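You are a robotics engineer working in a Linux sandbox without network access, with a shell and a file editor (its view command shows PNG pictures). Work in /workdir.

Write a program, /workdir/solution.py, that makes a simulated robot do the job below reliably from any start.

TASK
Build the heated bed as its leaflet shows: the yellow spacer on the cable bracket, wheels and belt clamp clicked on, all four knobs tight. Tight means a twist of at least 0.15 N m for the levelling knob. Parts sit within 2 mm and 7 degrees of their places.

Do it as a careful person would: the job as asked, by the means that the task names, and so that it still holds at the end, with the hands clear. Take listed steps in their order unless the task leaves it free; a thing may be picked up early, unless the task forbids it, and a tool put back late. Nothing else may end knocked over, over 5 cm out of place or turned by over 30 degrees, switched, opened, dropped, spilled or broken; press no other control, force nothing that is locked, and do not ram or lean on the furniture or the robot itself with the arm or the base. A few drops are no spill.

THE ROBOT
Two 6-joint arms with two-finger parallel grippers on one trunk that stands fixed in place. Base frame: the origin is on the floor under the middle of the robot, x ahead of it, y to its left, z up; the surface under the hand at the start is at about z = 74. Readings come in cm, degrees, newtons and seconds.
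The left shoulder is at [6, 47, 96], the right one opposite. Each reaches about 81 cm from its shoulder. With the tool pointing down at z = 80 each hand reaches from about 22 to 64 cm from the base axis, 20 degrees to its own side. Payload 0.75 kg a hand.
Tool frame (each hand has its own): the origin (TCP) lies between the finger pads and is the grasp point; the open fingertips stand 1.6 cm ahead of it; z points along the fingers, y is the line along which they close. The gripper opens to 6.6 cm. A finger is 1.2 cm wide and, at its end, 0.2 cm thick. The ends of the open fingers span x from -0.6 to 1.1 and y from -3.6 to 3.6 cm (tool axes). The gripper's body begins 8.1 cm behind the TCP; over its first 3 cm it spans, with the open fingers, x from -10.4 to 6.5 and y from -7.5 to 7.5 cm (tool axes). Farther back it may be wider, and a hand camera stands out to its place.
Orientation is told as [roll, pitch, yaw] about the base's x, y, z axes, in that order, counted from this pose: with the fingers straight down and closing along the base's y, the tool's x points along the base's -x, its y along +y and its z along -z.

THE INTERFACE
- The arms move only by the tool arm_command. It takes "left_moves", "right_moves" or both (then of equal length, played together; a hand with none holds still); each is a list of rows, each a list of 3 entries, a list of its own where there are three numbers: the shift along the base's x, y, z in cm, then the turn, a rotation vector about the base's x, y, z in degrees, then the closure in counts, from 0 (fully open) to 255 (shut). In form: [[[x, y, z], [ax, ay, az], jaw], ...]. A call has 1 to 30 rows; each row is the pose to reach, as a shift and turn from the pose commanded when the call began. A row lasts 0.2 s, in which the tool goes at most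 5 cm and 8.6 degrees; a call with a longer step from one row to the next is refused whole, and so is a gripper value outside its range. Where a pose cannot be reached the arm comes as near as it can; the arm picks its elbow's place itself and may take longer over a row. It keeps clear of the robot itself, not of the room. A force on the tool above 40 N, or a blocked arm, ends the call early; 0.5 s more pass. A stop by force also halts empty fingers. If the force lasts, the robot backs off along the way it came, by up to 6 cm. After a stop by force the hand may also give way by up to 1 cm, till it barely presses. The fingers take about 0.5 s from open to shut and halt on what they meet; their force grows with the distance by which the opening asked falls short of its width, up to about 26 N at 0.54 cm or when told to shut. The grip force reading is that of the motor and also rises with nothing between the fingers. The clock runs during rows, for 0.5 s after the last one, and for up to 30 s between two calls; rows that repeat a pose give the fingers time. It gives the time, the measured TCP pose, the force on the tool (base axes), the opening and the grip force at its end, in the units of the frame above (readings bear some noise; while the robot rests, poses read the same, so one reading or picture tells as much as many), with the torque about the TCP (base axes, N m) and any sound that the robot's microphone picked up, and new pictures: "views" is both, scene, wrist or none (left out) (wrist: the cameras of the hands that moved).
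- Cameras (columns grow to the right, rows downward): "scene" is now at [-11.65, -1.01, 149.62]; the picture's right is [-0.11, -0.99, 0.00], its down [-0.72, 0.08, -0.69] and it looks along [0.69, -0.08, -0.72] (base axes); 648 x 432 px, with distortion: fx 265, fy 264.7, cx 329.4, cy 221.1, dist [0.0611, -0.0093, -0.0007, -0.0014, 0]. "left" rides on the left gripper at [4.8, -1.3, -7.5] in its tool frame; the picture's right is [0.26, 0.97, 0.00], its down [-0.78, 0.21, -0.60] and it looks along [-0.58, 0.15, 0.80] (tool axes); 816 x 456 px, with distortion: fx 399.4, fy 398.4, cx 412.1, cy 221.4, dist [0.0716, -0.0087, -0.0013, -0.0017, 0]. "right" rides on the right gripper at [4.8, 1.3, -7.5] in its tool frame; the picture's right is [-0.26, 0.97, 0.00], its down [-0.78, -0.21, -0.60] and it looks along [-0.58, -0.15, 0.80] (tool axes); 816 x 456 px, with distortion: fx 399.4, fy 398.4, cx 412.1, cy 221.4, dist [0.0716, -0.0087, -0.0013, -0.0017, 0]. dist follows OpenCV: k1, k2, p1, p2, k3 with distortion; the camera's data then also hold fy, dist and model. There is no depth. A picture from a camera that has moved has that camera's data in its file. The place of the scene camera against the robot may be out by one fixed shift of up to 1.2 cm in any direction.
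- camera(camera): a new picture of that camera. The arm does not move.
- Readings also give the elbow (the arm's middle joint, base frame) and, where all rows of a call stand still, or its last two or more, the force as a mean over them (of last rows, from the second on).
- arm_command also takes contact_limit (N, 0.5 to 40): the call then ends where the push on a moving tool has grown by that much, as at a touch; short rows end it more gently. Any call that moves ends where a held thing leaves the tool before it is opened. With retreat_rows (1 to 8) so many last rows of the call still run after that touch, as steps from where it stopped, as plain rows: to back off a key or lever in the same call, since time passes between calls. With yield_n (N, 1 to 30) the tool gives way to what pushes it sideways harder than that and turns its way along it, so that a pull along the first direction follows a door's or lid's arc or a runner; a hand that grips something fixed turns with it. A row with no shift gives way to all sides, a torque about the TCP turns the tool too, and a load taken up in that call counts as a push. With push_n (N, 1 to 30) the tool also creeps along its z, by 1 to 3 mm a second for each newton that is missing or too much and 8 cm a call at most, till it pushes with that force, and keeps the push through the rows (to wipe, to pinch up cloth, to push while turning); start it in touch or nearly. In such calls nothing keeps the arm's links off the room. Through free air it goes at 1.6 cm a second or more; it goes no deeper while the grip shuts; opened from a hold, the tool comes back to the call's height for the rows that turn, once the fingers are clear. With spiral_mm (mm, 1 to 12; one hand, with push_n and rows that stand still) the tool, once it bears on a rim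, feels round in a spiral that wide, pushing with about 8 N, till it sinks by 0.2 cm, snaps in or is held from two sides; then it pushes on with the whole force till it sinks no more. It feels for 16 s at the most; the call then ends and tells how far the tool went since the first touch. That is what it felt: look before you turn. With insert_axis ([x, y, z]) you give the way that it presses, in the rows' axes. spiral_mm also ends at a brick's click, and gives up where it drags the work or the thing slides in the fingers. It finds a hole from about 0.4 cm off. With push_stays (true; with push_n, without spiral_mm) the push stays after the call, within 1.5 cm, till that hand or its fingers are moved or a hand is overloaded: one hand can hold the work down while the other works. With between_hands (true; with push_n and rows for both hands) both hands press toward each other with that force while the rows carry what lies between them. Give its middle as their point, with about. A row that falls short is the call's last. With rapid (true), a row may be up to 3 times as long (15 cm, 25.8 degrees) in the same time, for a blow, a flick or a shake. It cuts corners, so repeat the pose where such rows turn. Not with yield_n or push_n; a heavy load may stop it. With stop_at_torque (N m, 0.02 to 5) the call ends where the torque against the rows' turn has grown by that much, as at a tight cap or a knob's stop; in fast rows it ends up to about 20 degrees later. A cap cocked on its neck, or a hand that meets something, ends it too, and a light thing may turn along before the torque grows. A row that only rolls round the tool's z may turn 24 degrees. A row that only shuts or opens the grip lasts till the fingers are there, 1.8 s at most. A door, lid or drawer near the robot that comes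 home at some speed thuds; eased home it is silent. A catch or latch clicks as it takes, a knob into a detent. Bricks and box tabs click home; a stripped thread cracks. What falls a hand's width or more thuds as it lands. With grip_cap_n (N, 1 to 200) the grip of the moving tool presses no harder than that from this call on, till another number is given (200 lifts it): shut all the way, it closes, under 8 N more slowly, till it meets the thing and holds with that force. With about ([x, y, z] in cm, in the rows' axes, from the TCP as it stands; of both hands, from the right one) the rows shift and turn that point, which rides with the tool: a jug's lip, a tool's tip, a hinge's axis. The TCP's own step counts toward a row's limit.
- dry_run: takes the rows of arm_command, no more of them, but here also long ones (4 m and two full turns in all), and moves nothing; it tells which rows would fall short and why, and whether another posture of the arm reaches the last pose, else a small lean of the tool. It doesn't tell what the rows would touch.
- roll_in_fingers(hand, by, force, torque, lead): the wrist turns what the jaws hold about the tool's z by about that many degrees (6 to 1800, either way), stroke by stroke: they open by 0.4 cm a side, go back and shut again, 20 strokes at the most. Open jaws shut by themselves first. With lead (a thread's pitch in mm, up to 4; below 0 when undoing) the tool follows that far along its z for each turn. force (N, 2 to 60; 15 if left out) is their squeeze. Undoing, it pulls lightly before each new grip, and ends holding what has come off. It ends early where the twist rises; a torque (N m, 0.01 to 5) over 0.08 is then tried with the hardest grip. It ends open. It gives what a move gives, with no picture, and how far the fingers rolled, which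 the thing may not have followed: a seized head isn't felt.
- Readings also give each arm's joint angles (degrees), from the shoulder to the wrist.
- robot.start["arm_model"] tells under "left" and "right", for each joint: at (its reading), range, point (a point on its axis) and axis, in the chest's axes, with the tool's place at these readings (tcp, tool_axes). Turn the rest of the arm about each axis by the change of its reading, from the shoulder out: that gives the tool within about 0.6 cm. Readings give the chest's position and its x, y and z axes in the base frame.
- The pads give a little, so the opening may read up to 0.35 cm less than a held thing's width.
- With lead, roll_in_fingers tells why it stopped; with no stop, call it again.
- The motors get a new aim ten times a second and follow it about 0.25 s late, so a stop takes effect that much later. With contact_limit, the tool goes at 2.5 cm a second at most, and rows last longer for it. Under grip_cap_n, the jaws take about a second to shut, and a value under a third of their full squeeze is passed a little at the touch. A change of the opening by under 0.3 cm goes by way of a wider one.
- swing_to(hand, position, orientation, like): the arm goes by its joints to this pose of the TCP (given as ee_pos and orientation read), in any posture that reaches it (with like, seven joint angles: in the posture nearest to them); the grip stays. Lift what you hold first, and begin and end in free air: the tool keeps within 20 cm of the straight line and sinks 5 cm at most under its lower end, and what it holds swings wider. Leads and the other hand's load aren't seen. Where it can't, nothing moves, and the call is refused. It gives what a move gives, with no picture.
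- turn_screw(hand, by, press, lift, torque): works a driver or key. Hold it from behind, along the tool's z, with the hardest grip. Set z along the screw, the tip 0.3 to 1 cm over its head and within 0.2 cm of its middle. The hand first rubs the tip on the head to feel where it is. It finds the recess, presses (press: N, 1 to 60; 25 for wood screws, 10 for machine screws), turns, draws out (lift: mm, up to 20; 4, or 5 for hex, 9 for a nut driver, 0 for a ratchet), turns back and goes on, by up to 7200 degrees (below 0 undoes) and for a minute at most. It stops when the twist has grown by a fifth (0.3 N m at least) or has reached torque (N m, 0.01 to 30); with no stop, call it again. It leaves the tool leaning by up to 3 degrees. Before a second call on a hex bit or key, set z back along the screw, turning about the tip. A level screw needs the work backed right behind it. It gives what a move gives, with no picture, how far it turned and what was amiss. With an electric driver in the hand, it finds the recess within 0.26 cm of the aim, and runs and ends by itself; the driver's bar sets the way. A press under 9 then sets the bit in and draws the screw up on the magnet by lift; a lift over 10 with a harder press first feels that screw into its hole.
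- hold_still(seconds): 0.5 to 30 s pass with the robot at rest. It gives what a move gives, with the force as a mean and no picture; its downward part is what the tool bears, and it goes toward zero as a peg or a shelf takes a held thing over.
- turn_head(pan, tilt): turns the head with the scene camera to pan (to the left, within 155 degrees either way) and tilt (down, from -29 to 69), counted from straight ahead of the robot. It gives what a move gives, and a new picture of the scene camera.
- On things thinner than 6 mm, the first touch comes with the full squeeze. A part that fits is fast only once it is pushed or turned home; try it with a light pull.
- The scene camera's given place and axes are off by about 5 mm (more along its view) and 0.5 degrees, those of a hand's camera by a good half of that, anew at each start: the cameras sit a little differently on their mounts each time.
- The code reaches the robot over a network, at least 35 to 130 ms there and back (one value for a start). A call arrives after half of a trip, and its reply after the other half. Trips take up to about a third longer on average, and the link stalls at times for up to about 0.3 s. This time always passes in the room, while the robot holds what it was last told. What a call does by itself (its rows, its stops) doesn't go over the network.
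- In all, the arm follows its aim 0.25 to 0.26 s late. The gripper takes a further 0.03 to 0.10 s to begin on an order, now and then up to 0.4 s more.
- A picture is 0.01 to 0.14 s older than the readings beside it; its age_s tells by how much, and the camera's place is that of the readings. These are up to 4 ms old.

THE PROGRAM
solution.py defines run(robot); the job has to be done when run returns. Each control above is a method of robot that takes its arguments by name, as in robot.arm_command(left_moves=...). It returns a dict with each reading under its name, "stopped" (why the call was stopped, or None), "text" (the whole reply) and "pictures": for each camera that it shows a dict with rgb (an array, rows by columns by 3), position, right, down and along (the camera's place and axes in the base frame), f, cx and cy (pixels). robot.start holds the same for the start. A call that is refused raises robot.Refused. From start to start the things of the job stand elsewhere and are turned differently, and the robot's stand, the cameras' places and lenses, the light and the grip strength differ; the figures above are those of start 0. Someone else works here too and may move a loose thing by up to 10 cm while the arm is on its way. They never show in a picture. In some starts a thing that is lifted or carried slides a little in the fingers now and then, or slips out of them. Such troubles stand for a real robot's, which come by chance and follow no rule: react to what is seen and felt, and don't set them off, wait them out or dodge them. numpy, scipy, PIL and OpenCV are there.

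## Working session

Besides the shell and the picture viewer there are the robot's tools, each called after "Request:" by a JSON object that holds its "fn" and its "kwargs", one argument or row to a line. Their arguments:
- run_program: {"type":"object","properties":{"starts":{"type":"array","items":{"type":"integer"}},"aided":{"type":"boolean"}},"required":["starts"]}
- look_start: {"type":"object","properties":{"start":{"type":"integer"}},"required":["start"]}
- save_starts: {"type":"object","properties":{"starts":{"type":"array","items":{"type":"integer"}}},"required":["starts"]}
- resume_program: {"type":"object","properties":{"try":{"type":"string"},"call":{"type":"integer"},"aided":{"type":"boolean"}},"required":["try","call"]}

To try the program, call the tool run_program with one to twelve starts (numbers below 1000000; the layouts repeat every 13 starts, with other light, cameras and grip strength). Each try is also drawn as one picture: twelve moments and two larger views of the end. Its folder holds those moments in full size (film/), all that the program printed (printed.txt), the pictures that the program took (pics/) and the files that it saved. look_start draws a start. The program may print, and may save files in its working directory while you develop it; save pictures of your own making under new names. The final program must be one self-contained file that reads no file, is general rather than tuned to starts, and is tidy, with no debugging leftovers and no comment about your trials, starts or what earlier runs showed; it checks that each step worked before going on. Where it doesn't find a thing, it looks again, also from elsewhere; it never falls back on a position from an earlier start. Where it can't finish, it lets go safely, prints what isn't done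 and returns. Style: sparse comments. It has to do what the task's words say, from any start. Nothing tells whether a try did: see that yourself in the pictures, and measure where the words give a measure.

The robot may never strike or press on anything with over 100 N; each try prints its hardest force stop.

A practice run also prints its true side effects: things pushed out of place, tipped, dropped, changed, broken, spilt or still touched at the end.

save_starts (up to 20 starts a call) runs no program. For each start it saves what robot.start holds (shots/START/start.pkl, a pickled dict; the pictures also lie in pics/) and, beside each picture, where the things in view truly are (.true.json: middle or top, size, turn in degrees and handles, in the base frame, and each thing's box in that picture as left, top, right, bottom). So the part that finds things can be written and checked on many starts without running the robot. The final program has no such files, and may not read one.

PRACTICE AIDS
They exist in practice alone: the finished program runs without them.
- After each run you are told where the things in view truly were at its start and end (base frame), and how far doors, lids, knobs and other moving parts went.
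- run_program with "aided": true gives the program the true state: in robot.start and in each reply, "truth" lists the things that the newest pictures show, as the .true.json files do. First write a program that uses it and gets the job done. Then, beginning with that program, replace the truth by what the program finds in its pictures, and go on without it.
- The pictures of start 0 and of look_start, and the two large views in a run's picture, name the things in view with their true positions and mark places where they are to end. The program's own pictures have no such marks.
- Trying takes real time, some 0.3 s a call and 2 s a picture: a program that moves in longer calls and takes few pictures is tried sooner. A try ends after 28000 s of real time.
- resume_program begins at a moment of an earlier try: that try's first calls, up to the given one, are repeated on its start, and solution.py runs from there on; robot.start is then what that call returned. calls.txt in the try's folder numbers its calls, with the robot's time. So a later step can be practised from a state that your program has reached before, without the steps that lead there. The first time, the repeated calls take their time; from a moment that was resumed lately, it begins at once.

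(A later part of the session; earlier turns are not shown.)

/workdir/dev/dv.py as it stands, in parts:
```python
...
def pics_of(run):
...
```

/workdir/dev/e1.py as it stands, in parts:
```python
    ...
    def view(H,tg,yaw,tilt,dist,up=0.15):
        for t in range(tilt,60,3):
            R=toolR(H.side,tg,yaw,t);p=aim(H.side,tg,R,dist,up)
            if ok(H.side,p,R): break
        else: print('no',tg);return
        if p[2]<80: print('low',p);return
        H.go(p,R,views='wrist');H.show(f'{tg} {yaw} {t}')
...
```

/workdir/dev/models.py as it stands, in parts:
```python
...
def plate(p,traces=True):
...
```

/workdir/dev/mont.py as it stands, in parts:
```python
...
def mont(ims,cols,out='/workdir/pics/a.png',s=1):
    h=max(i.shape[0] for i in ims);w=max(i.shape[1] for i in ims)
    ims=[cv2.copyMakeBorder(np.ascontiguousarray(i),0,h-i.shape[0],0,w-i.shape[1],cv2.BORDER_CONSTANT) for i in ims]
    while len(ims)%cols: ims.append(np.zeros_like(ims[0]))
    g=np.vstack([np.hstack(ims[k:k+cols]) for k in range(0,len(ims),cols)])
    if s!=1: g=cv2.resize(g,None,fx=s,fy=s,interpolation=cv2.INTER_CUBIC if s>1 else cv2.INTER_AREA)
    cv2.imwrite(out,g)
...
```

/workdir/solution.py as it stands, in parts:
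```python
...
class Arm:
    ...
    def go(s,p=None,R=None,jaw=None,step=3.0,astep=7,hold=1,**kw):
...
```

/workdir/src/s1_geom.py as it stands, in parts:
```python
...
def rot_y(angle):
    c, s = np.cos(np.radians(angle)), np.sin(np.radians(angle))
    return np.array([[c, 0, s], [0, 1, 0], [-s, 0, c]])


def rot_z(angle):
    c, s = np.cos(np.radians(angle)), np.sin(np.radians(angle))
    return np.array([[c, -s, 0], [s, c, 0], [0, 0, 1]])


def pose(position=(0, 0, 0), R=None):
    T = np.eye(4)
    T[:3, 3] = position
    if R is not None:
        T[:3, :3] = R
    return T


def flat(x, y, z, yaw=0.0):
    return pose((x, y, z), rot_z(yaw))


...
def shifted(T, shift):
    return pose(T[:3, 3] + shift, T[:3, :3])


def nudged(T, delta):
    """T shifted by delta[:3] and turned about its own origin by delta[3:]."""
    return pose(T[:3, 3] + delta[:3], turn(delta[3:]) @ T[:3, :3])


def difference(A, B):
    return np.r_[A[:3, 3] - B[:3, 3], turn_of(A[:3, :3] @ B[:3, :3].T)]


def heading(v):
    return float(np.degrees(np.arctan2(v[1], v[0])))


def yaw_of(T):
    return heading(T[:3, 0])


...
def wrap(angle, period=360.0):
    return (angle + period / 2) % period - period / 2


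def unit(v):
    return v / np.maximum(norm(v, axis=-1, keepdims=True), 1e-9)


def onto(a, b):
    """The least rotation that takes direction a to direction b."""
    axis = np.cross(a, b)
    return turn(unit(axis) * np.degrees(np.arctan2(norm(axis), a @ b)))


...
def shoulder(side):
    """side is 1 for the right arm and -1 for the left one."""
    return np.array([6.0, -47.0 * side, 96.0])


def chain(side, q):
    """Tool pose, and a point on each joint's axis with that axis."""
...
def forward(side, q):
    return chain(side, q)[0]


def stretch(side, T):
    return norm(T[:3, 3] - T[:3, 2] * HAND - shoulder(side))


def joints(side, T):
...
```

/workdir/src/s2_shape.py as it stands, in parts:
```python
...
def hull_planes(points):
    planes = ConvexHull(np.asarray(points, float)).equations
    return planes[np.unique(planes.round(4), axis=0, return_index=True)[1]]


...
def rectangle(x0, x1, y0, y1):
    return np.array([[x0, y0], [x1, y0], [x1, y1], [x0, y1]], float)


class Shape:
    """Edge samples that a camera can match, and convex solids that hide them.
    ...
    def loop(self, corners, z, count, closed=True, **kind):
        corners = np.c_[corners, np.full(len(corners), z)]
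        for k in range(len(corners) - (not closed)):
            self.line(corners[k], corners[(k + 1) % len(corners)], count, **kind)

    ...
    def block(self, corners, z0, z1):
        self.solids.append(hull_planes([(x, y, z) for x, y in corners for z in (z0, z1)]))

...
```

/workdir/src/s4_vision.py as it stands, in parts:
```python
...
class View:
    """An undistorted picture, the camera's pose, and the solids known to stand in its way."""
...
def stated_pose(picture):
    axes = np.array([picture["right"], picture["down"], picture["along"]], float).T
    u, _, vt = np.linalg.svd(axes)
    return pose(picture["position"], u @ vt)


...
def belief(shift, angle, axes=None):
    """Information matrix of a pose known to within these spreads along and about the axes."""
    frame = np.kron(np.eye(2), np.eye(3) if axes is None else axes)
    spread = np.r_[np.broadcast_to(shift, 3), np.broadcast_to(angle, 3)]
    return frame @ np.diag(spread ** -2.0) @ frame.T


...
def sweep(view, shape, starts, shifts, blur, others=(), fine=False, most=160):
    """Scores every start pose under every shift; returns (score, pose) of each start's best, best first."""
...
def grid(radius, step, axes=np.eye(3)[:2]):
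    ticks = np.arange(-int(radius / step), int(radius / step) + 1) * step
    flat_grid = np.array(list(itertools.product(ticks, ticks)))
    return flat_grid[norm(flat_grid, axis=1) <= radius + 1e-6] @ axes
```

View /workdir/pics/a.png

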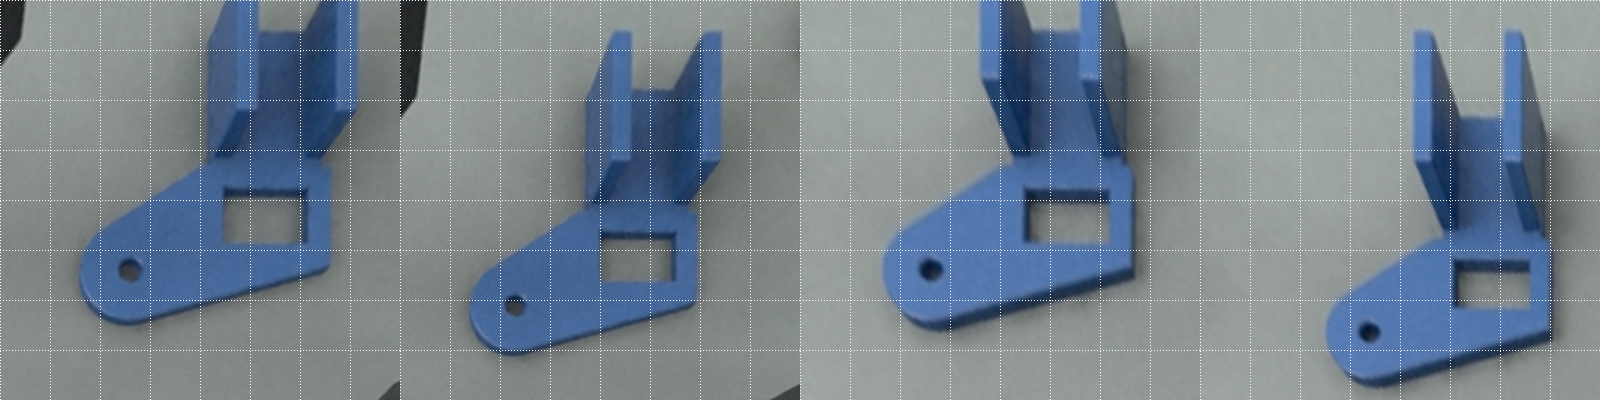

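```bash
cd /workdir
cat > src/s3_parts.py <<'EOF'


# ---------------------------------------------------------------- the kit and the gripper

PLATE_HALF, PLATE_TOP, SCREW_TOP = 11.75, 0.3, 3.6
SCREWS = np.array([(-8.5, 8.5), (8.5, 8.5), (8.5, -8.5), (-8.5, -8.5)])
FINGERTIP, PAD_MIDDLE, OPEN = 1.6, 0.35, 6.6


def plate_shape():
    """Its y axis points to the edge with the connector, which stands beside the first screw."""
    shape = Shape()
    outline = rectangle(-PLATE_HALF, PLATE_HALF, -PLATE_HALF, PLATE_HALF)
    shape.block(outline, 0, PLATE_TOP)
    shape.loop(outline, PLATE_TOP, 36, light=-1)
    for screw in SCREWS:
        shape.rod(screw, 0.195, PLATE_TOP + 0.1, SCREW_TOP - 0.1, 7)
    connector = rectangle(-6.6, -5.0, 9.12, 10.12)
    shape.box(connector, PLATE_TOP, 0.92, 4, fine=True)
    shape.block(connector, 0.92, 1.12)
    lanes = np.linspace(7.084, -7.042, 25)
    for k, y in enumerate(lanes):
        for sign in (1, -1):
            shape.line((-9.8, y - 0.15 * sign, PLATE_TOP), (9.8, y - 0.15 * sign, PLATE_TOP), 12,
                       light=sign, fine=True)
        if k < 24:
            end = (-1) ** k
            shape.line((10.5 * end, lanes[k + 1], PLATE_TOP), (10.5 * end, y, PLATE_TOP), 3, light=end, fine=True)
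            shape.line((10.2 * end, lanes[k + 1], PLATE_TOP), (10.2 * end, y, PLATE_TOP), 1, light=-end, fine=True)
    return shape


def finger_shape(width):
    wedge = [(x, y, z) for z, far, near, thick in ((FINGERTIP, -0.08, 0.82, 0.2), (-3.6, -1.15, 2.0, 2.2))
             for x in (far, near) for y in (0, thick)]
    root = [(x, y, z) for x, z in ((2, -3.5), (-1.15, -3.5), (2.85, -4.5), (3.2, -5.5), (3, -6.8), (-1.8, -6.8))
            for y in (0, 2.3)]
    shape = Shape()
    for sign in (1, -1):
        for points in (wedge, root):
            shape.solids.append(hull_planes([(x, sign * (y + width / 2), z) for x, y, z in points]))
    return shape


PLATE = plate_shape()
EOF
cat > src/s5_arm.py <<'EOF'


# ---------------------------------------------------------------- arms

class Trouble(Exception):
    pass


class Link:
    """The robot and its latest readings."""

    def __init__(self, robot):
        self.robot, self.reply = robot, robot.start

    def call(self, name, **arguments):
        try:
            reply = getattr(self.robot, name)(**arguments)
        except self.robot.Refused as refusal:
            raise Trouble(f"{name} was refused: {refusal}") from None
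        self.reply = {**self.reply, "stopped": None, **reply}
        return reply


class Arm:
    """Works in true poses: the calibration links them to the motors' readings, the lag model to the commands."""

    FRICTION = np.array([0.25, 0.62, 0.45, 0.15, 0.15, 0.33])
    LOWEST = np.array([-170, -100, 20, -120, 8, -168])
    HIGHEST = np.array([170, 66, 172, 120, 122, 168])

    def __init__(self, link, name):
        self.link, self.name, self.side = link, name, 1 if name == "right" else -1
        self.stated_mount = inv(self.reading()) @ stated_pose(link.robot.start["pictures"][name])
        self.calibrate(np.zeros(15))
        self.doubt = 0.5
        self.way = np.ones(6)
        self.learnt = np.zeros((2, 6))
        self.aim = forward(self.side, self.motors() - self.sag(self.motors()))
        self.jaw = 0

    def calibrate(self, values):
        self.calibration = values
        self.offsets, self.base = values[:6], pose(values[12:15])
        self.mount = nudged(self.stated_mount, values[6:12])

    def read(self, key):
        return np.array(self.link.reply[f"{self.name}_{key}"], float)

    def reading(self):
        R = Rotation.from_euler("xyz", self.read("orientation"), degrees=True).as_matrix()
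        return pose(self.read("ee_pos"), R @ TOOL_DOWN)

    def motors(self):
        return joints(self.side, self.reading())

    def tool_at(self, q):
        return self.base @ forward(self.side, q + self.offsets)

    @property
    def tool(self):
        return self.tool_at(self.motors())

    @property
    def width(self):
        return float(self.read("width"))

    def solve(self, T):
        q = joints(self.side, inv(self.base) @ T) - self.offsets
        q[5] = wrap(q[5])
        return q

    def reaches(self, T, limit=REACH):
        q = self.solve(T)
        return (stretch(self.side, inv(self.base) @ T) < limit
                and bool(np.all((q > self.LOWEST) & (q < self.HIGHEST))))

    def posed(self, point, roll=0.0, lean=0.0):
        """Tool at the point, leaning away from the shoulder, rolled from where the camera is on the near side."""
        return pose(point, rot_z(heading(point - shoulder(self.side))) @ rot_y(-lean) @ rot_z(roll) @ TOOL_DOWN)

    def sag(self, q):
        T, points, axes = chain(self.side, q)
        weights = np.where(np.arange(6)[:, None] < 3, points[3], T[:3, 3])
        levers = (axes * np.cross(weights - points, -UP)).sum(axis=1)
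        return levers * [0, 0.021, 0.025, 0.05, 0.02, 0]

    def lag(self, q, way):
        """How far the joints stay from their command while they slide this way."""
        return self.sag(q) - self.FRICTION * way + self.learnt[(way > 0).astype(int), np.arange(6)]

    def rows(self, commands):
        """Joint commands as poses that are no further apart than a row may go."""
        last, poses = joints(self.side, self.aim), []
        for q in commands:
            step = difference(forward(self.side, q), forward(self.side, last))
            count = int(max(norm(step[:3]) / 4.3, norm(step[3:]) / 7.8)) + 1
            poses += [forward(self.side, last + (q - last) * (k + 1) / count) for k in range(count)]
            last = q
        return poses

    def relative(self, poses):
        steps = [difference(T, self.aim) for T in poses]
        return [[step[:3].tolist(), step[3:].tolist(), int(self.jaw)] for step in steps]

    def send(self, commands, **options):
        """Plays joint commands; returns why the arm stopped early, if it did."""
        poses = self.rows(commands)
        for k in range(0, len(poses), 21):
            part = poses[k:k + 21]
            reply = self.link.call("arm_command", **{f"{self.name}_moves": self.relative(part)}, **options)
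            self.aim = part[-1]
            if reply["stopped"]:
                self.forget_aim()
                return reply["stopped"]
        return None

    def forget_aim(self):
        q = self.motors()
        self.aim = forward(self.side, q - self.sag(q))

    def line(self, start, end, step):
        """Joint poses on a straight line; the wrist rolls evenly."""
        A, B = self.tool_at(start), self.tool_at(end)
        count = int(max(norm(B[:3, 3] - A[:3, 3]) / step, np.abs(end - start)[3:].max() / 7.0)) + 1
        path = []
        for s in np.arange(1, count + 1) / count:
            axis = unit(A[:3, 2] * (1 - s) + B[:3, 2] * s)
            q = self.solve(pose(A[:3, 3] * (1 - s) + B[:3, 3] * s, onto(A[:3, 2], axis) @ A[:3, :3]))
            q[5] = start[5] * (1 - s) + end[5] * s
            path.append(q)
        return path

    def plan(self, targets, step):
        """Commands that take the tool through the targets, and the way each joint slides last."""
        last, way = self.motors(), self.way.copy()
        turned, commands = last.copy(), []
        for target in targets:
            end = self.solve(target)
            for q in self.line(last, end, step):
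                way = np.where((q - turned) * way < -0.12, -way, way)
                turned = np.where((q - turned) * way > 0, q, turned)
                commands.append(q - self.lag(q, way))
            last = end
        return commands, way

    def move(self, *targets, step=3.5, rest=1, **options):
        commands, way = self.plan(targets, step)
        before = self.motors()
        stopped = self.send(commands + commands[-1:] * rest, **options)
        self.way = way
        if not stopped:
            error = self.motors() - self.solve(targets[-1])
            slid = np.abs(self.motors() - before) > 2.0
            self.learnt[(way > 0).astype(int), np.arange(6)] += 0.3 * np.clip(error, -0.5, 0.5) * slid
        return stopped

    def grip(self, width, **options):
        self.jaw = int(round(255 * np.clip(1 - width / OPEN, 0, 1)))
        self.link.call("arm_command", **{f"{self.name}_moves": self.relative([self.aim] * 3)}, **options)

    def look(self):
        picture = self.link.call("camera", camera=self.name)["pictures"][self.name]
        return View(picture, self.tool @ self.mount, [(finger_shape(self.width), self.tool, self.doubt)])

    def viewing(self, point, distance, roll=0.0, lean=0.0, above=0.15):
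        """A reachable tool pose from which the camera sees the point ahead of the fingers."""
        sight = self.mount[:3, 3] + distance * unit(self.mount[:3, 2] - above * self.mount[:3, 1])
        for more in range(0, 60, 3):
            T = self.posed(np.asarray(point, float), roll, lean + more)
            T = shifted(T, -T[:3, :3] @ sight)
            if self.reaches(T):
                return T
        return None
EOF
cat > src/s6_calib.py <<'EOF'


# ---------------------------------------------------------------- calibration

CALIBRATION_SPREAD = np.r_[1.5, 0.4, 0.4, 3, 3, 3, [0.4] * 3, [0.4] * 3, 0.3, 0.3, 0.15]


def fit_plate(view, guess, radius, others=()):
    """The plate near the guess, with a search wide enough for a camera that is off by the radius."""
    starts = [nudged(guess, np.r_[0, 0, 0, 0, 0, a * radius]) for a in (-1.2, -0.6, 0, 0.6, 1.2)]
    found = sweep(view, PLATE, starts, grid(radius, radius / 14), max(1.5, round(0.6 * radius)), others)
    if not found:
        return Fit(guess)
    prior = belief(radius / 3, radius)
    spans = [s for s in (16, 12, 8, 4) if s <= 4 * radius]
    rough = fit(view, PLATE, found[0][1], prior, guess, spans, others).T
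    return fit(view, PLATE, rough, prior, guess, (3, 2, 2, 1.5), others)


def solve_calibration(arms, sights, plate):
    """Joint offsets, camera mounts and base shifts that bring all sights of the plate together."""
    def residuals(x):
        T = nudged(plate, np.r_[x[0], x[1], 0, 0, 0, x[2]])
        errors = [x[:3] / 3]
        for k, arm in enumerate(arms):
            arm.calibrate(x[3 + 15 * k:18 + 15 * k])
            errors.append(arm.calibration / CALIBRATION_SPREAD)
        for arm, q, seen, weight in sights:
            errors.append(weight @ difference(inv(arm.tool_at(q) @ arm.mount) @ T, seen))
        return np.concatenate(errors)

    start = np.concatenate([np.zeros(3)] + [arm.calibration for arm in arms])
    x = least_squares(residuals, start, loss="soft_l1", f_scale=1.5, max_nfev=25).x
    errors = norm(residuals(x)[len(x):].reshape(-1, 6), axis=1)
    return nudged(plate, np.r_[x[0], x[1], 0, 0, 0, x[2]]), errors


def sight_of(arm, view, found):
    spread = inv(found.information + belief(2, 5)) + np.diag(np.square([0.02] * 3 + [0.08] * 3))
    frame = np.kron(np.eye(2), view.camera[:3, :3].T)
    weight = np.linalg.cholesky(inv(frame @ spread @ frame.T)).T
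    return arm, arm.motors(), inv(view.camera) @ found.T, weight
EOF
cat > dev/harness.py <<'EOF'


# ---- dev harness
import pickle,time
np.set_printoptions(suppress=True,precision=2,linewidth=200)
LOG=[]
def say(*a): print(f'[{len(LOG)}]',*a,file=open('out.txt','a'))
class Logged:
    def __init__(s,robot): s.r=robot;s.start=robot.start;s.Refused=robot.Refused
    def __getattr__(s,name):
        def f(**kw):
            r=getattr(s.r,name)(**kw)
            LOG.append(dict(name=name,kw=kw,r={k:v for k,v in r.items() if k!='pictures'},pics={c:{k:v for k,v in p.items() if k!='rgb'} for c,p in r.get('pictures',{}).items()}))
            for c,p in r.get('pictures',{}).items(): cv2.imwrite(f'p{len(LOG)-1:03d}_{c}.png',p['rgb'][:,:,::-1])
            return r
        return f
_look=Arm.look
def _look2(self):
    v=_look(self);LOG[-1].update(camera=v.camera,tool=self.tool,calibration=self.calibration.copy(),mount=self.mount);return v
Arm.look=_look2
def save(): pickle.dump(LOG,open('log.pkl','wb'))
def extra(reply):
    return ' | '.join(l for l in reply['text'].split('\n') if not l.startswith(('left_','right_','chest','head pan','t:','left joints','right joints')))
def truth_of(link,name): return [t for t in link.reply.get('truth',[]) if name in t['name']]
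def state(arm,tag,T=None):
    say(tag,'t',arm.link.reply['t'],'tool',arm.tool[:3,3],'' if T is None else f'err {difference(arm.tool,T)}','F',arm.read('force'),'T',arm.read('wrist_torque'),'w',arm.width,extra(arm.link.reply))
def run(robot):
    try: main(Logged(robot))
    finally: save()
EOF
cat > dev/e4.py <<'EOF'
def park(arm):
    T=arm.tool;arm.move(shifted(T,[0,0,max(0,90-T[2,3])]),arm.posed(np.array([32,-38.*arm.side,98])))
def calib(link,arms,plate):
    sights=[]
    for arm in arms:
        for k,(roll,lean,dist) in enumerate([(0,0,32),(0,-18,24),(0,20,22),(-75,0,28),(-150,15,24),(75,0,28),(150,15,24)]):
            T=arm.viewing(plate[:3,3],dist,roll,lean)
            if T is None or T[2,3]<83: say('skip',k);continue
            st=arm.move(T);v=arm.look();f=fit_plate(v,plate,6 if k<2 else 2)
            if f.match>.3:
                sights.append(sight_of(arm,v,f));plate,e=solve_calibration(arms,sights,plate)
            say(arm.name,k,st,round(f.match,2),f.count,difference(f.T,plate),'e',e[-1].round(1))
        arm.doubt=.12;say(arm.calibration);park(arm)
    say('plate',plate[:3,3],yaw_of(plate),e.round(1))
    return plate
EOF
cat > dev/e5.py <<'EOF'
def main(robot):
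    link=Link(robot);L,R=Arm(link,'left'),Arm(link,'right');T=robot.start['truth']
    t=truth_of(link,'plate')[0];plate=flat(*t['centre'][:2],74,t['yaw'])
    park(R);plate=calib(link,[L,R],plate)
    for name in ('short','tall','wheel','clamp','knob'):
        t=min([t for t in T if name in t['name']],key=lambda t:abs(norm(np.array(t['centre'])-shoulder(1))-45));c=np.array(t['centre']);say(name,t)
        for roll,lean,d in ((0,-15,13.5),(0,25,15),(80,0,13.5)):
            P=R.viewing(c,d,roll,lean)
            if P is None: continue
            R.move(shifted(R.tool,[0,0,3]),shifted(P,[0,0,3]),P);R.look();state(R,name,P)
    R.move(shifted(R.tool,[0,0,5]))
    r=link.call('dry_run',right_moves=R.relative([R.posed(np.array([22.3,-37.9,85])),R.posed(np.array([22.3,-37.9,75.7]))]));say(r)
    r=link.call('dry_run',right_moves=R.relative([R.posed(np.array([40,-37.9,85]))]));say(r)
EOF
cat > dev/build.sh <<'EOF'
#!/bin/bash
cd /workdir; cat src/s*.py dev/harness.py $(for f in "$@"; do echo dev/$f.py; done) > solution.py; python3 -m py_compile solution.py
EOF
chmod +x dev/build.sh; dev/build.sh e4 e5
```

```text
(no output)
```

Request:
{"fn": "run_program", "kwargs": {
  "starts": [2],
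  "aided": true
}}

```text
start 2: the program ran to its end; ended at 124 s after 66 calls; force stops 0; side effects: none; picture: runs/008_start2/film.png
truly, at the start (base frame, cm): heated bed plate middle [42.4, 3.1, 75.8], turned -97.0 degrees; cable bracket middle [60.1, 13.2, 74.7], turned -170.0 degrees; short bed spacer middle [35.5, -25.7, 74.7], turned 27.0 degrees; tall bed spacer middle [61.5, -21.0, 74.9], turned 123.0 degrees; tall bed spacer middle [48.7, -15.7, 74.9], turned -102.0 degrees; tall bed spacer middle [62.2, -15.5, 74.9], turned 62.0 degrees; bed carriage middle [45.9, 28.8, 75.0], turned -178.0 degrees; rail wheel middle [57.0, -19.4, 74.5], turned 29.0 degrees; rail wheel middle [25.2, -22.7, 74.5], turned 127.0 degrees; rail wheel middle [60.1, -9.7, 74.5], turned 78.0 degrees; rail wheel middle [49.6, -32.3, 74.5], turned -29.0 degrees; belt clamp middle [59.6, 4.5, 74.7], turned -49.0 degrees; levelling knob middle [36.6, -32.6, 74.7], turned 60.0 degrees; levelling knob middle [41.0, -17.1, 74.7], turned 95.0 degrees; levelling knob middle [49.0, -22.9, 74.7], turned 60.0 degrees; levelling knob middle [71.0, -23.2, 74.7], turned 169.0 degrees
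truly, at the end (base frame, cm): heated bed plate middle [42.4, 3.1, 75.8], turned -97.0 degrees; cable bracket middle [60.1, 13.2, 74.7], turned -170.0 degrees; short bed spacer middle [35.5, -25.7, 74.7], turned 27.0 degrees; tall bed spacer middle [61.5, -21.0, 74.9], turned 123.0 degrees; tall bed spacer middle [48.7, -15.7, 74.9], turned -102.0 degrees; tall bed spacer middle [62.2, -15.5, 74.9], turned 62.0 degrees; bed carriage middle [45.9, 28.8, 75.0], turned -178.0 degrees; rail wheel middle [57.0, -19.4, 74.5], turned 29.0 degrees; rail wheel middle [25.2, -22.7, 74.5], turned 127.0 degrees; rail wheel middle [60.1, -9.7, 74.5], turned 78.0 degrees; rail wheel middle [55.0, -30.2, 74.5], turned -27.0 degrees; belt clamp middle [59.6, 4.5, 74.7], turned -49.0 degrees; levelling knob middle [36.6, -32.6, 74.7], turned 60.0 degrees; levelling knob middle [41.0, -17.1, 74.7], turned 95.0 degrees; levelling knob middle [49.0, -22.9, 74.7], turned 60.0 degrees; levelling knob middle [71.0, -23.2, 74.7], turned 169.0 degrees
```

```bash
cd /workdir/runs; cut -c1-700 008*/out.txt
```

```text
[3] left 0 None 0.81 710 [ 0.44  1.45 -0.32  1.52 -0.08  1.69] e 0.1
[5] left 1 None 0.72 599 [-0.19 -0.11 -0.01  0.22 -0.44  0.71] e 0.6
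[7] left 2 None 0.82 573 [ 0.   -0.08  0.02 -0.38  0.32  0.44] e 0.4
[9] left 3 None 0.67 701 [ 0.03  0.14 -0.02 -0.05 -0.19  0.08] e 0.9
[11] left 4 None 0.62 574 [ 0.06  0.02  0.06  0.08 -0.2  -0.06] e 1.7
[14] left 5 None 0.6 631 [-0.05 -0.04  0.04 -0.01  0.22  0.05] e 1.5
[16] left 6 None 0.49 660 [ 0.02 -0.   -0.01  0.29 -0.09 -0.03] e 1.8
[16] [ 0.01 -0.07 -0.    1.41 -0.85 -3.4   0.    0.05 -0.1  -0.41 -0.15  0.04  0.    0.    0.03]
[20] right 0 None 0.6 793 [-0.37  0.04 -0.08  1.65  2.34 -5.03] e 0.1
[22] right 1 None 0.62 666 [-0.34 -0.09 -0.01  0.08  0.01 -0.35] e 0.9
[24] right 2 None 0.64 629 [-0.   -0.08  0.01 -0.1  -0.19  0.01] e 0.6
[26] right 3 None 0.82 659 [ 0.11 -0.1  -0.   -0.27 -0.07 -0.12] e 0.6
[28] right 4 None 0.68 682 [-0.01  0.02  0.02 -0.23 -0.08  0.05] e 0.9
[31] right 5 None 0.55 640 [-0.04 -0.    0.06 -0.02 -0.23  0.09] e 2.2
[33] right 6 None 0.67 600 [ 0.02  0.    0.04 -0.15 -0.23  0.08] e 1.4
[33] [ 0.96  0.33 -0.51 -2.89  0.1  -4.05 -0.1  -0.19 -0.04 -0.08  0.15 -0.04 -0.03 -0.03 -0.05]
[35] plate [42.56  2.89 74.  ] -96.73107100189186 [0.9 1.2 0.9 1.9 1.7 1.6 1.8 1.8 1.3 0.7 1.5 1.3 2.  1.4]
[35] short {'name': 'short bed spacer', 'centre': [35.5, -25.7, 74.7], 'size': [1.6, 1.6, 1.5], 'yaw': 27.0, 'tilt': 0, 'foot_top_z': [74.0, 75.5]}
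[37] short t 74.5 tool [ 35.01 -25.57  78.86] err [-0.02 -0.19 -0.52 -0.45  0.48 -0.39] F [-1.4 -1.2  2.1] T [-0.07  0.05  0.02] w 6.6 taken
[39] short t 78.1 tool [ 35.82 -27.36  78.72] err [ 0.2  -0.16 -0.45 -0.23 -0.18  0.21] F [0.3 0.8 3.5] T [-0.02  0.08 -0.1 ] w 6.6 taken
[39] tall {'name': 'tall bed spacer', 'centre': [48.7, -15.7, 74.9], 'size': [1.6, 1.6, 1.8], 'yaw': -102.0, 'tilt': 0, 'foot_top_z': [74.0, 75.8]}
[41] tall t 81.8 tool [ 48.13 -15.34  79.54] err [-0.09  0.04 -0.03 -0.36  0.03 -0.07] F [-0.7  0.7  1.9] T [-0.02  0.03  0.1 ] w 6.6 taken
[43] tall t 85.4 tool [ 44.54 -17.62  79.15] err [-0.24  0.06 -0.12 -0.78  0.35  0.16] F [ 0.4 -0.2  3.3] T [-0.05  0.11 -0.01] w 6.6 taken
[45] tall t 89.5 tool [ 48.63 -17.18  79.24] err [-0.2   0.01 -0.13 -0.25  0.14  0.01] F [-4.  -1.9  1.4] T [-0.02  0.05 -0.07] w 6.6 taken
[45] wheel {'name': 'rail wheel', 'centre': [49.6, -32.3, 74.5], 'size': [2.4, 2.2, 1.0], 'yaw': -29.0, 'tilt': 0, 'foot_top_z': [74.0, 75.0]}
[48] wheel t 96.2 tool [ 49.28 -31.93  79.06] err [ 0.04 -0.09 -0.12 -0.02  0.14  0.2 ] F [-1.9 -0.4  1.4] T [ 0.04 -0.05  0.05] w 6.6 taken
[50] wheel t 99.5 tool [ 44.88 -32.94  78.49] err [-0.38  0.06 -0.38  0.06  0.48  0.3 ] F [1.8 0.7 3.1] T [-0.04  0.05  0.  ] w 6.6 taken
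[52] wheel t 103.1 tool [ 49.2  -33.78  78.94] err [-0.07 -0.01 -0.03 -0.14 -0.41  0.1 ] F [0.2 0.4 2.7] T [0.05 0.08 0.04] w 6.6 taken
[52] clamp {'name': 'belt clamp', 'centre': [59.6, 4.5, 74.7], 'size': [1.4, 3.6, 1.4], 'yaw': -49.0, 'tilt': 0, 'foot_top_z': [74.0, 75.4]}
[54] clamp t 106.7 tool [56.15  2.59 77.31] err [-0.26  0.4   0.02 -0.09  0.11  0.12] F [-8.8 -9.2  3.7] T [-0.08  0.11  0.06] w 6.6 taken
[56] clamp t 108.6 tool [55.68  1.43 78.59] err [ 0.16 -0.15  0.25 -0.08 -0.32  0.  ] F [-1.3 -1.6  2.7] T [-0.08  0.13  0.02] w 6.6 taken
[58] clamp t 112.4 tool [58.02  1.18 77.63] err [ 0.1   0.08  0.13  0.01 -0.35  0.17] F [-9.8 -6.6  4.5] T [-0.14  0.11 -0.02] w 6.6 taken
[58] knob {'name': 'levelling knob', 'centre': [36.6, -32.6, 74.7], 'size': [4.7, 4.7, 1.4], 'yaw': 60.0, 'tilt': 0, 'foot_top_z': [74.0, 75.4]}
[61] knob t 119.0 tool [ 36.1  -32.21  79.55] err [-0.1  -0.02  0.17 -0.39  0.33 -0.13] F [-0.6 -0.5  1.5] T [0.01 0.09 0.01] w 6.6 taken
[63] knob t 122.6 tool [ 36.38 -34.18  78.94] err [-0.07 -0.09 -0.23  0.11 -0.45  0.13] F [0.7 1.2 2.7] T [-0.04  0.04 -0.02] w 6.6 taken
[65] {'stopped': None, 'text': "right hand would fall short: row 2 (row 2: the arm would meet the robot's body; short by 4.4 cm and 0.0 degrees; no clear posture reaches the last pose from here; it does with the tool turned by [-7.0, 13.0, 0.0] degrees about the base axes)", 'right hand would fall short': "row 2 (row 2: the arm would meet the robot's body; short by 4.4 cm and 0.0 degrees; no clear posture reaches the last pose from here; it does with the tool turned by [-7.0, 13.0, 0.0] degrees about the base axes)", 'truth': [{'name': 'heated bed plate', 'centre': [42.4, 3.1, 75.8], 'size': [23.5, 23.5, 3.6], 'yaw': -97.0, 'tilt': 0, 'foot_top_z': [74.0, 77.6]}, {'name': 'cable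 bracket', 'c
[66] {'stopped': None, 'text': 'every row is in reach', 'every row is in reach': '', 'truth': [{'name': 'heated bed plate', 'centre': [42.4, 3.1, 75.8], 'size': [23.5, 23.5, 3.6], 'yaw': -97.0, 'tilt': 0, 'foot_top_z': [74.0, 77.6]}, {'name': 'cable bracket', 'centre': [60.1, 13.2, 74.7], 'size': [5.0, 5.8, 1.4], 'yaw': -170.0, 'tilt': 0, 'foot_top_z': [74.0, 75.4]}, {'name': 'short bed spacer', 'centre': [35.5, -25.7, 74.7], 'size': [1.6, 1.6, 1.5], 'yaw': 27.0, 'tilt': 0, 'foot_top_z': [74.0, 75.5]}, {'name': 'tall bed spacer', 'centre': [61.5, -21.0, 74.9], 'size': [1.6, 1.6, 1.8], 'yaw': 123.0, 'tilt': 0, 'foot_top_z': [74.0, 75.8]}, {'name': 'tall bed spacer', 'centre': [48.7, -15.7, 74
```

```bash
cd /workdir
cd dev; python3 -c "
from models import *
D=[d for d in pics_of('008') if d['i']>35]
ims=[]
for d in D:
    im=cv2.imread(d['file'])[::-1,::-1][150:420,260:550].copy();cv2.putText(im,str(d['i']),(5,20),0,.6,(0,255,255),2);ims.append(im)
mont(ims,5,s=1.2)"
```

```text
Traceback (most recent call last):
  File "<string>", line 3, in <module>
    D=[d for d in pics_of('008') if d['i']>35]
                  ~~~~~~~^^^^^^^
  File "/workdir/dev/dv.py", line 16, in pics_of
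    d['side']=1 if c=='right' else -1;d['tool']=pose(e['r'][c+'_ee_pos'],rpy2R(e['r'][c+'_orientation']));d['width']=e['r'][c+'_width']
                                                     ~~~~~~^^^^^^^^^^^^^
KeyError: 'left_ee_pos'
```

View /workdir/pics/a.png

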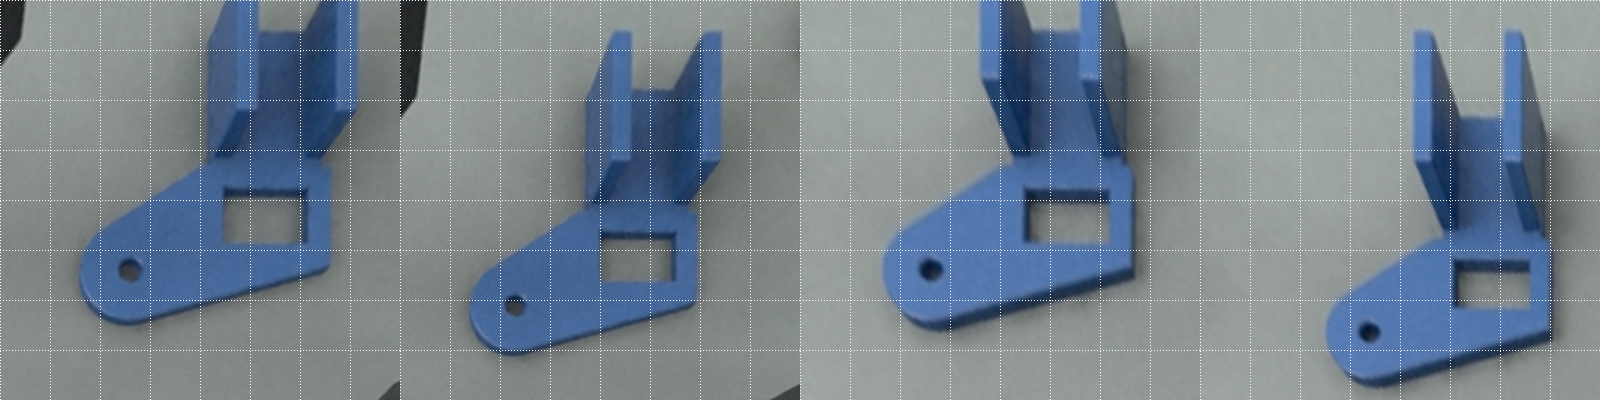

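```bash
cd /workdir && ls . src dev runs && wc -l src/* dev/*.py
```

```text
.:
__pycache__
dev
pics
runs
shots
solution.py
src
start0

dev:
an1.py
an2.py
an3.py
an4.py
an5.py
base0.py
build.sh
calib.pkl
calib_store.py
carr0.pkl
dv.py
e1.py
e2.py
e3.py
e4.py
e5.py
fing.py
geo.py
harness.py
models.py
mont.py
plate0.pkl
plate1.pkl
rect0.py

runs:
002_start0
003_start0
004_start0
005_start0
005_start1
005_start5
005_start9
006_start1
007_start1
007_start5
008_start2

src:
s1_geom.py
s2_shape.py
s3_parts.py
s4_vision.py
s5_arm.py
s6_calib.py
  136 src/s1_geom.py
   89 src/s2_shape.py
   45 src/s3_parts.py
  175 src/s4_vision.py
  173 src/s5_arm.py
   42 src/s6_calib.py
   35 dev/an1.py
   17 dev/an2.py
   13 dev/an3.py
   34 dev/an4.py
   20 dev/an5.py
   76 dev/base0.py
   13 dev/calib_store.py
   40 dev/dv.py
   41 dev/e1.py
   25 dev/e2.py
   28 dev/e3.py
   15 dev/e4.py
   13 dev/e5.py
   25 dev/fing.py
   17 dev/geo.py
   29 dev/harness.py
   53 dev/models.py
   16 dev/mont.py
   17 dev/rect0.py
 1187 total
```

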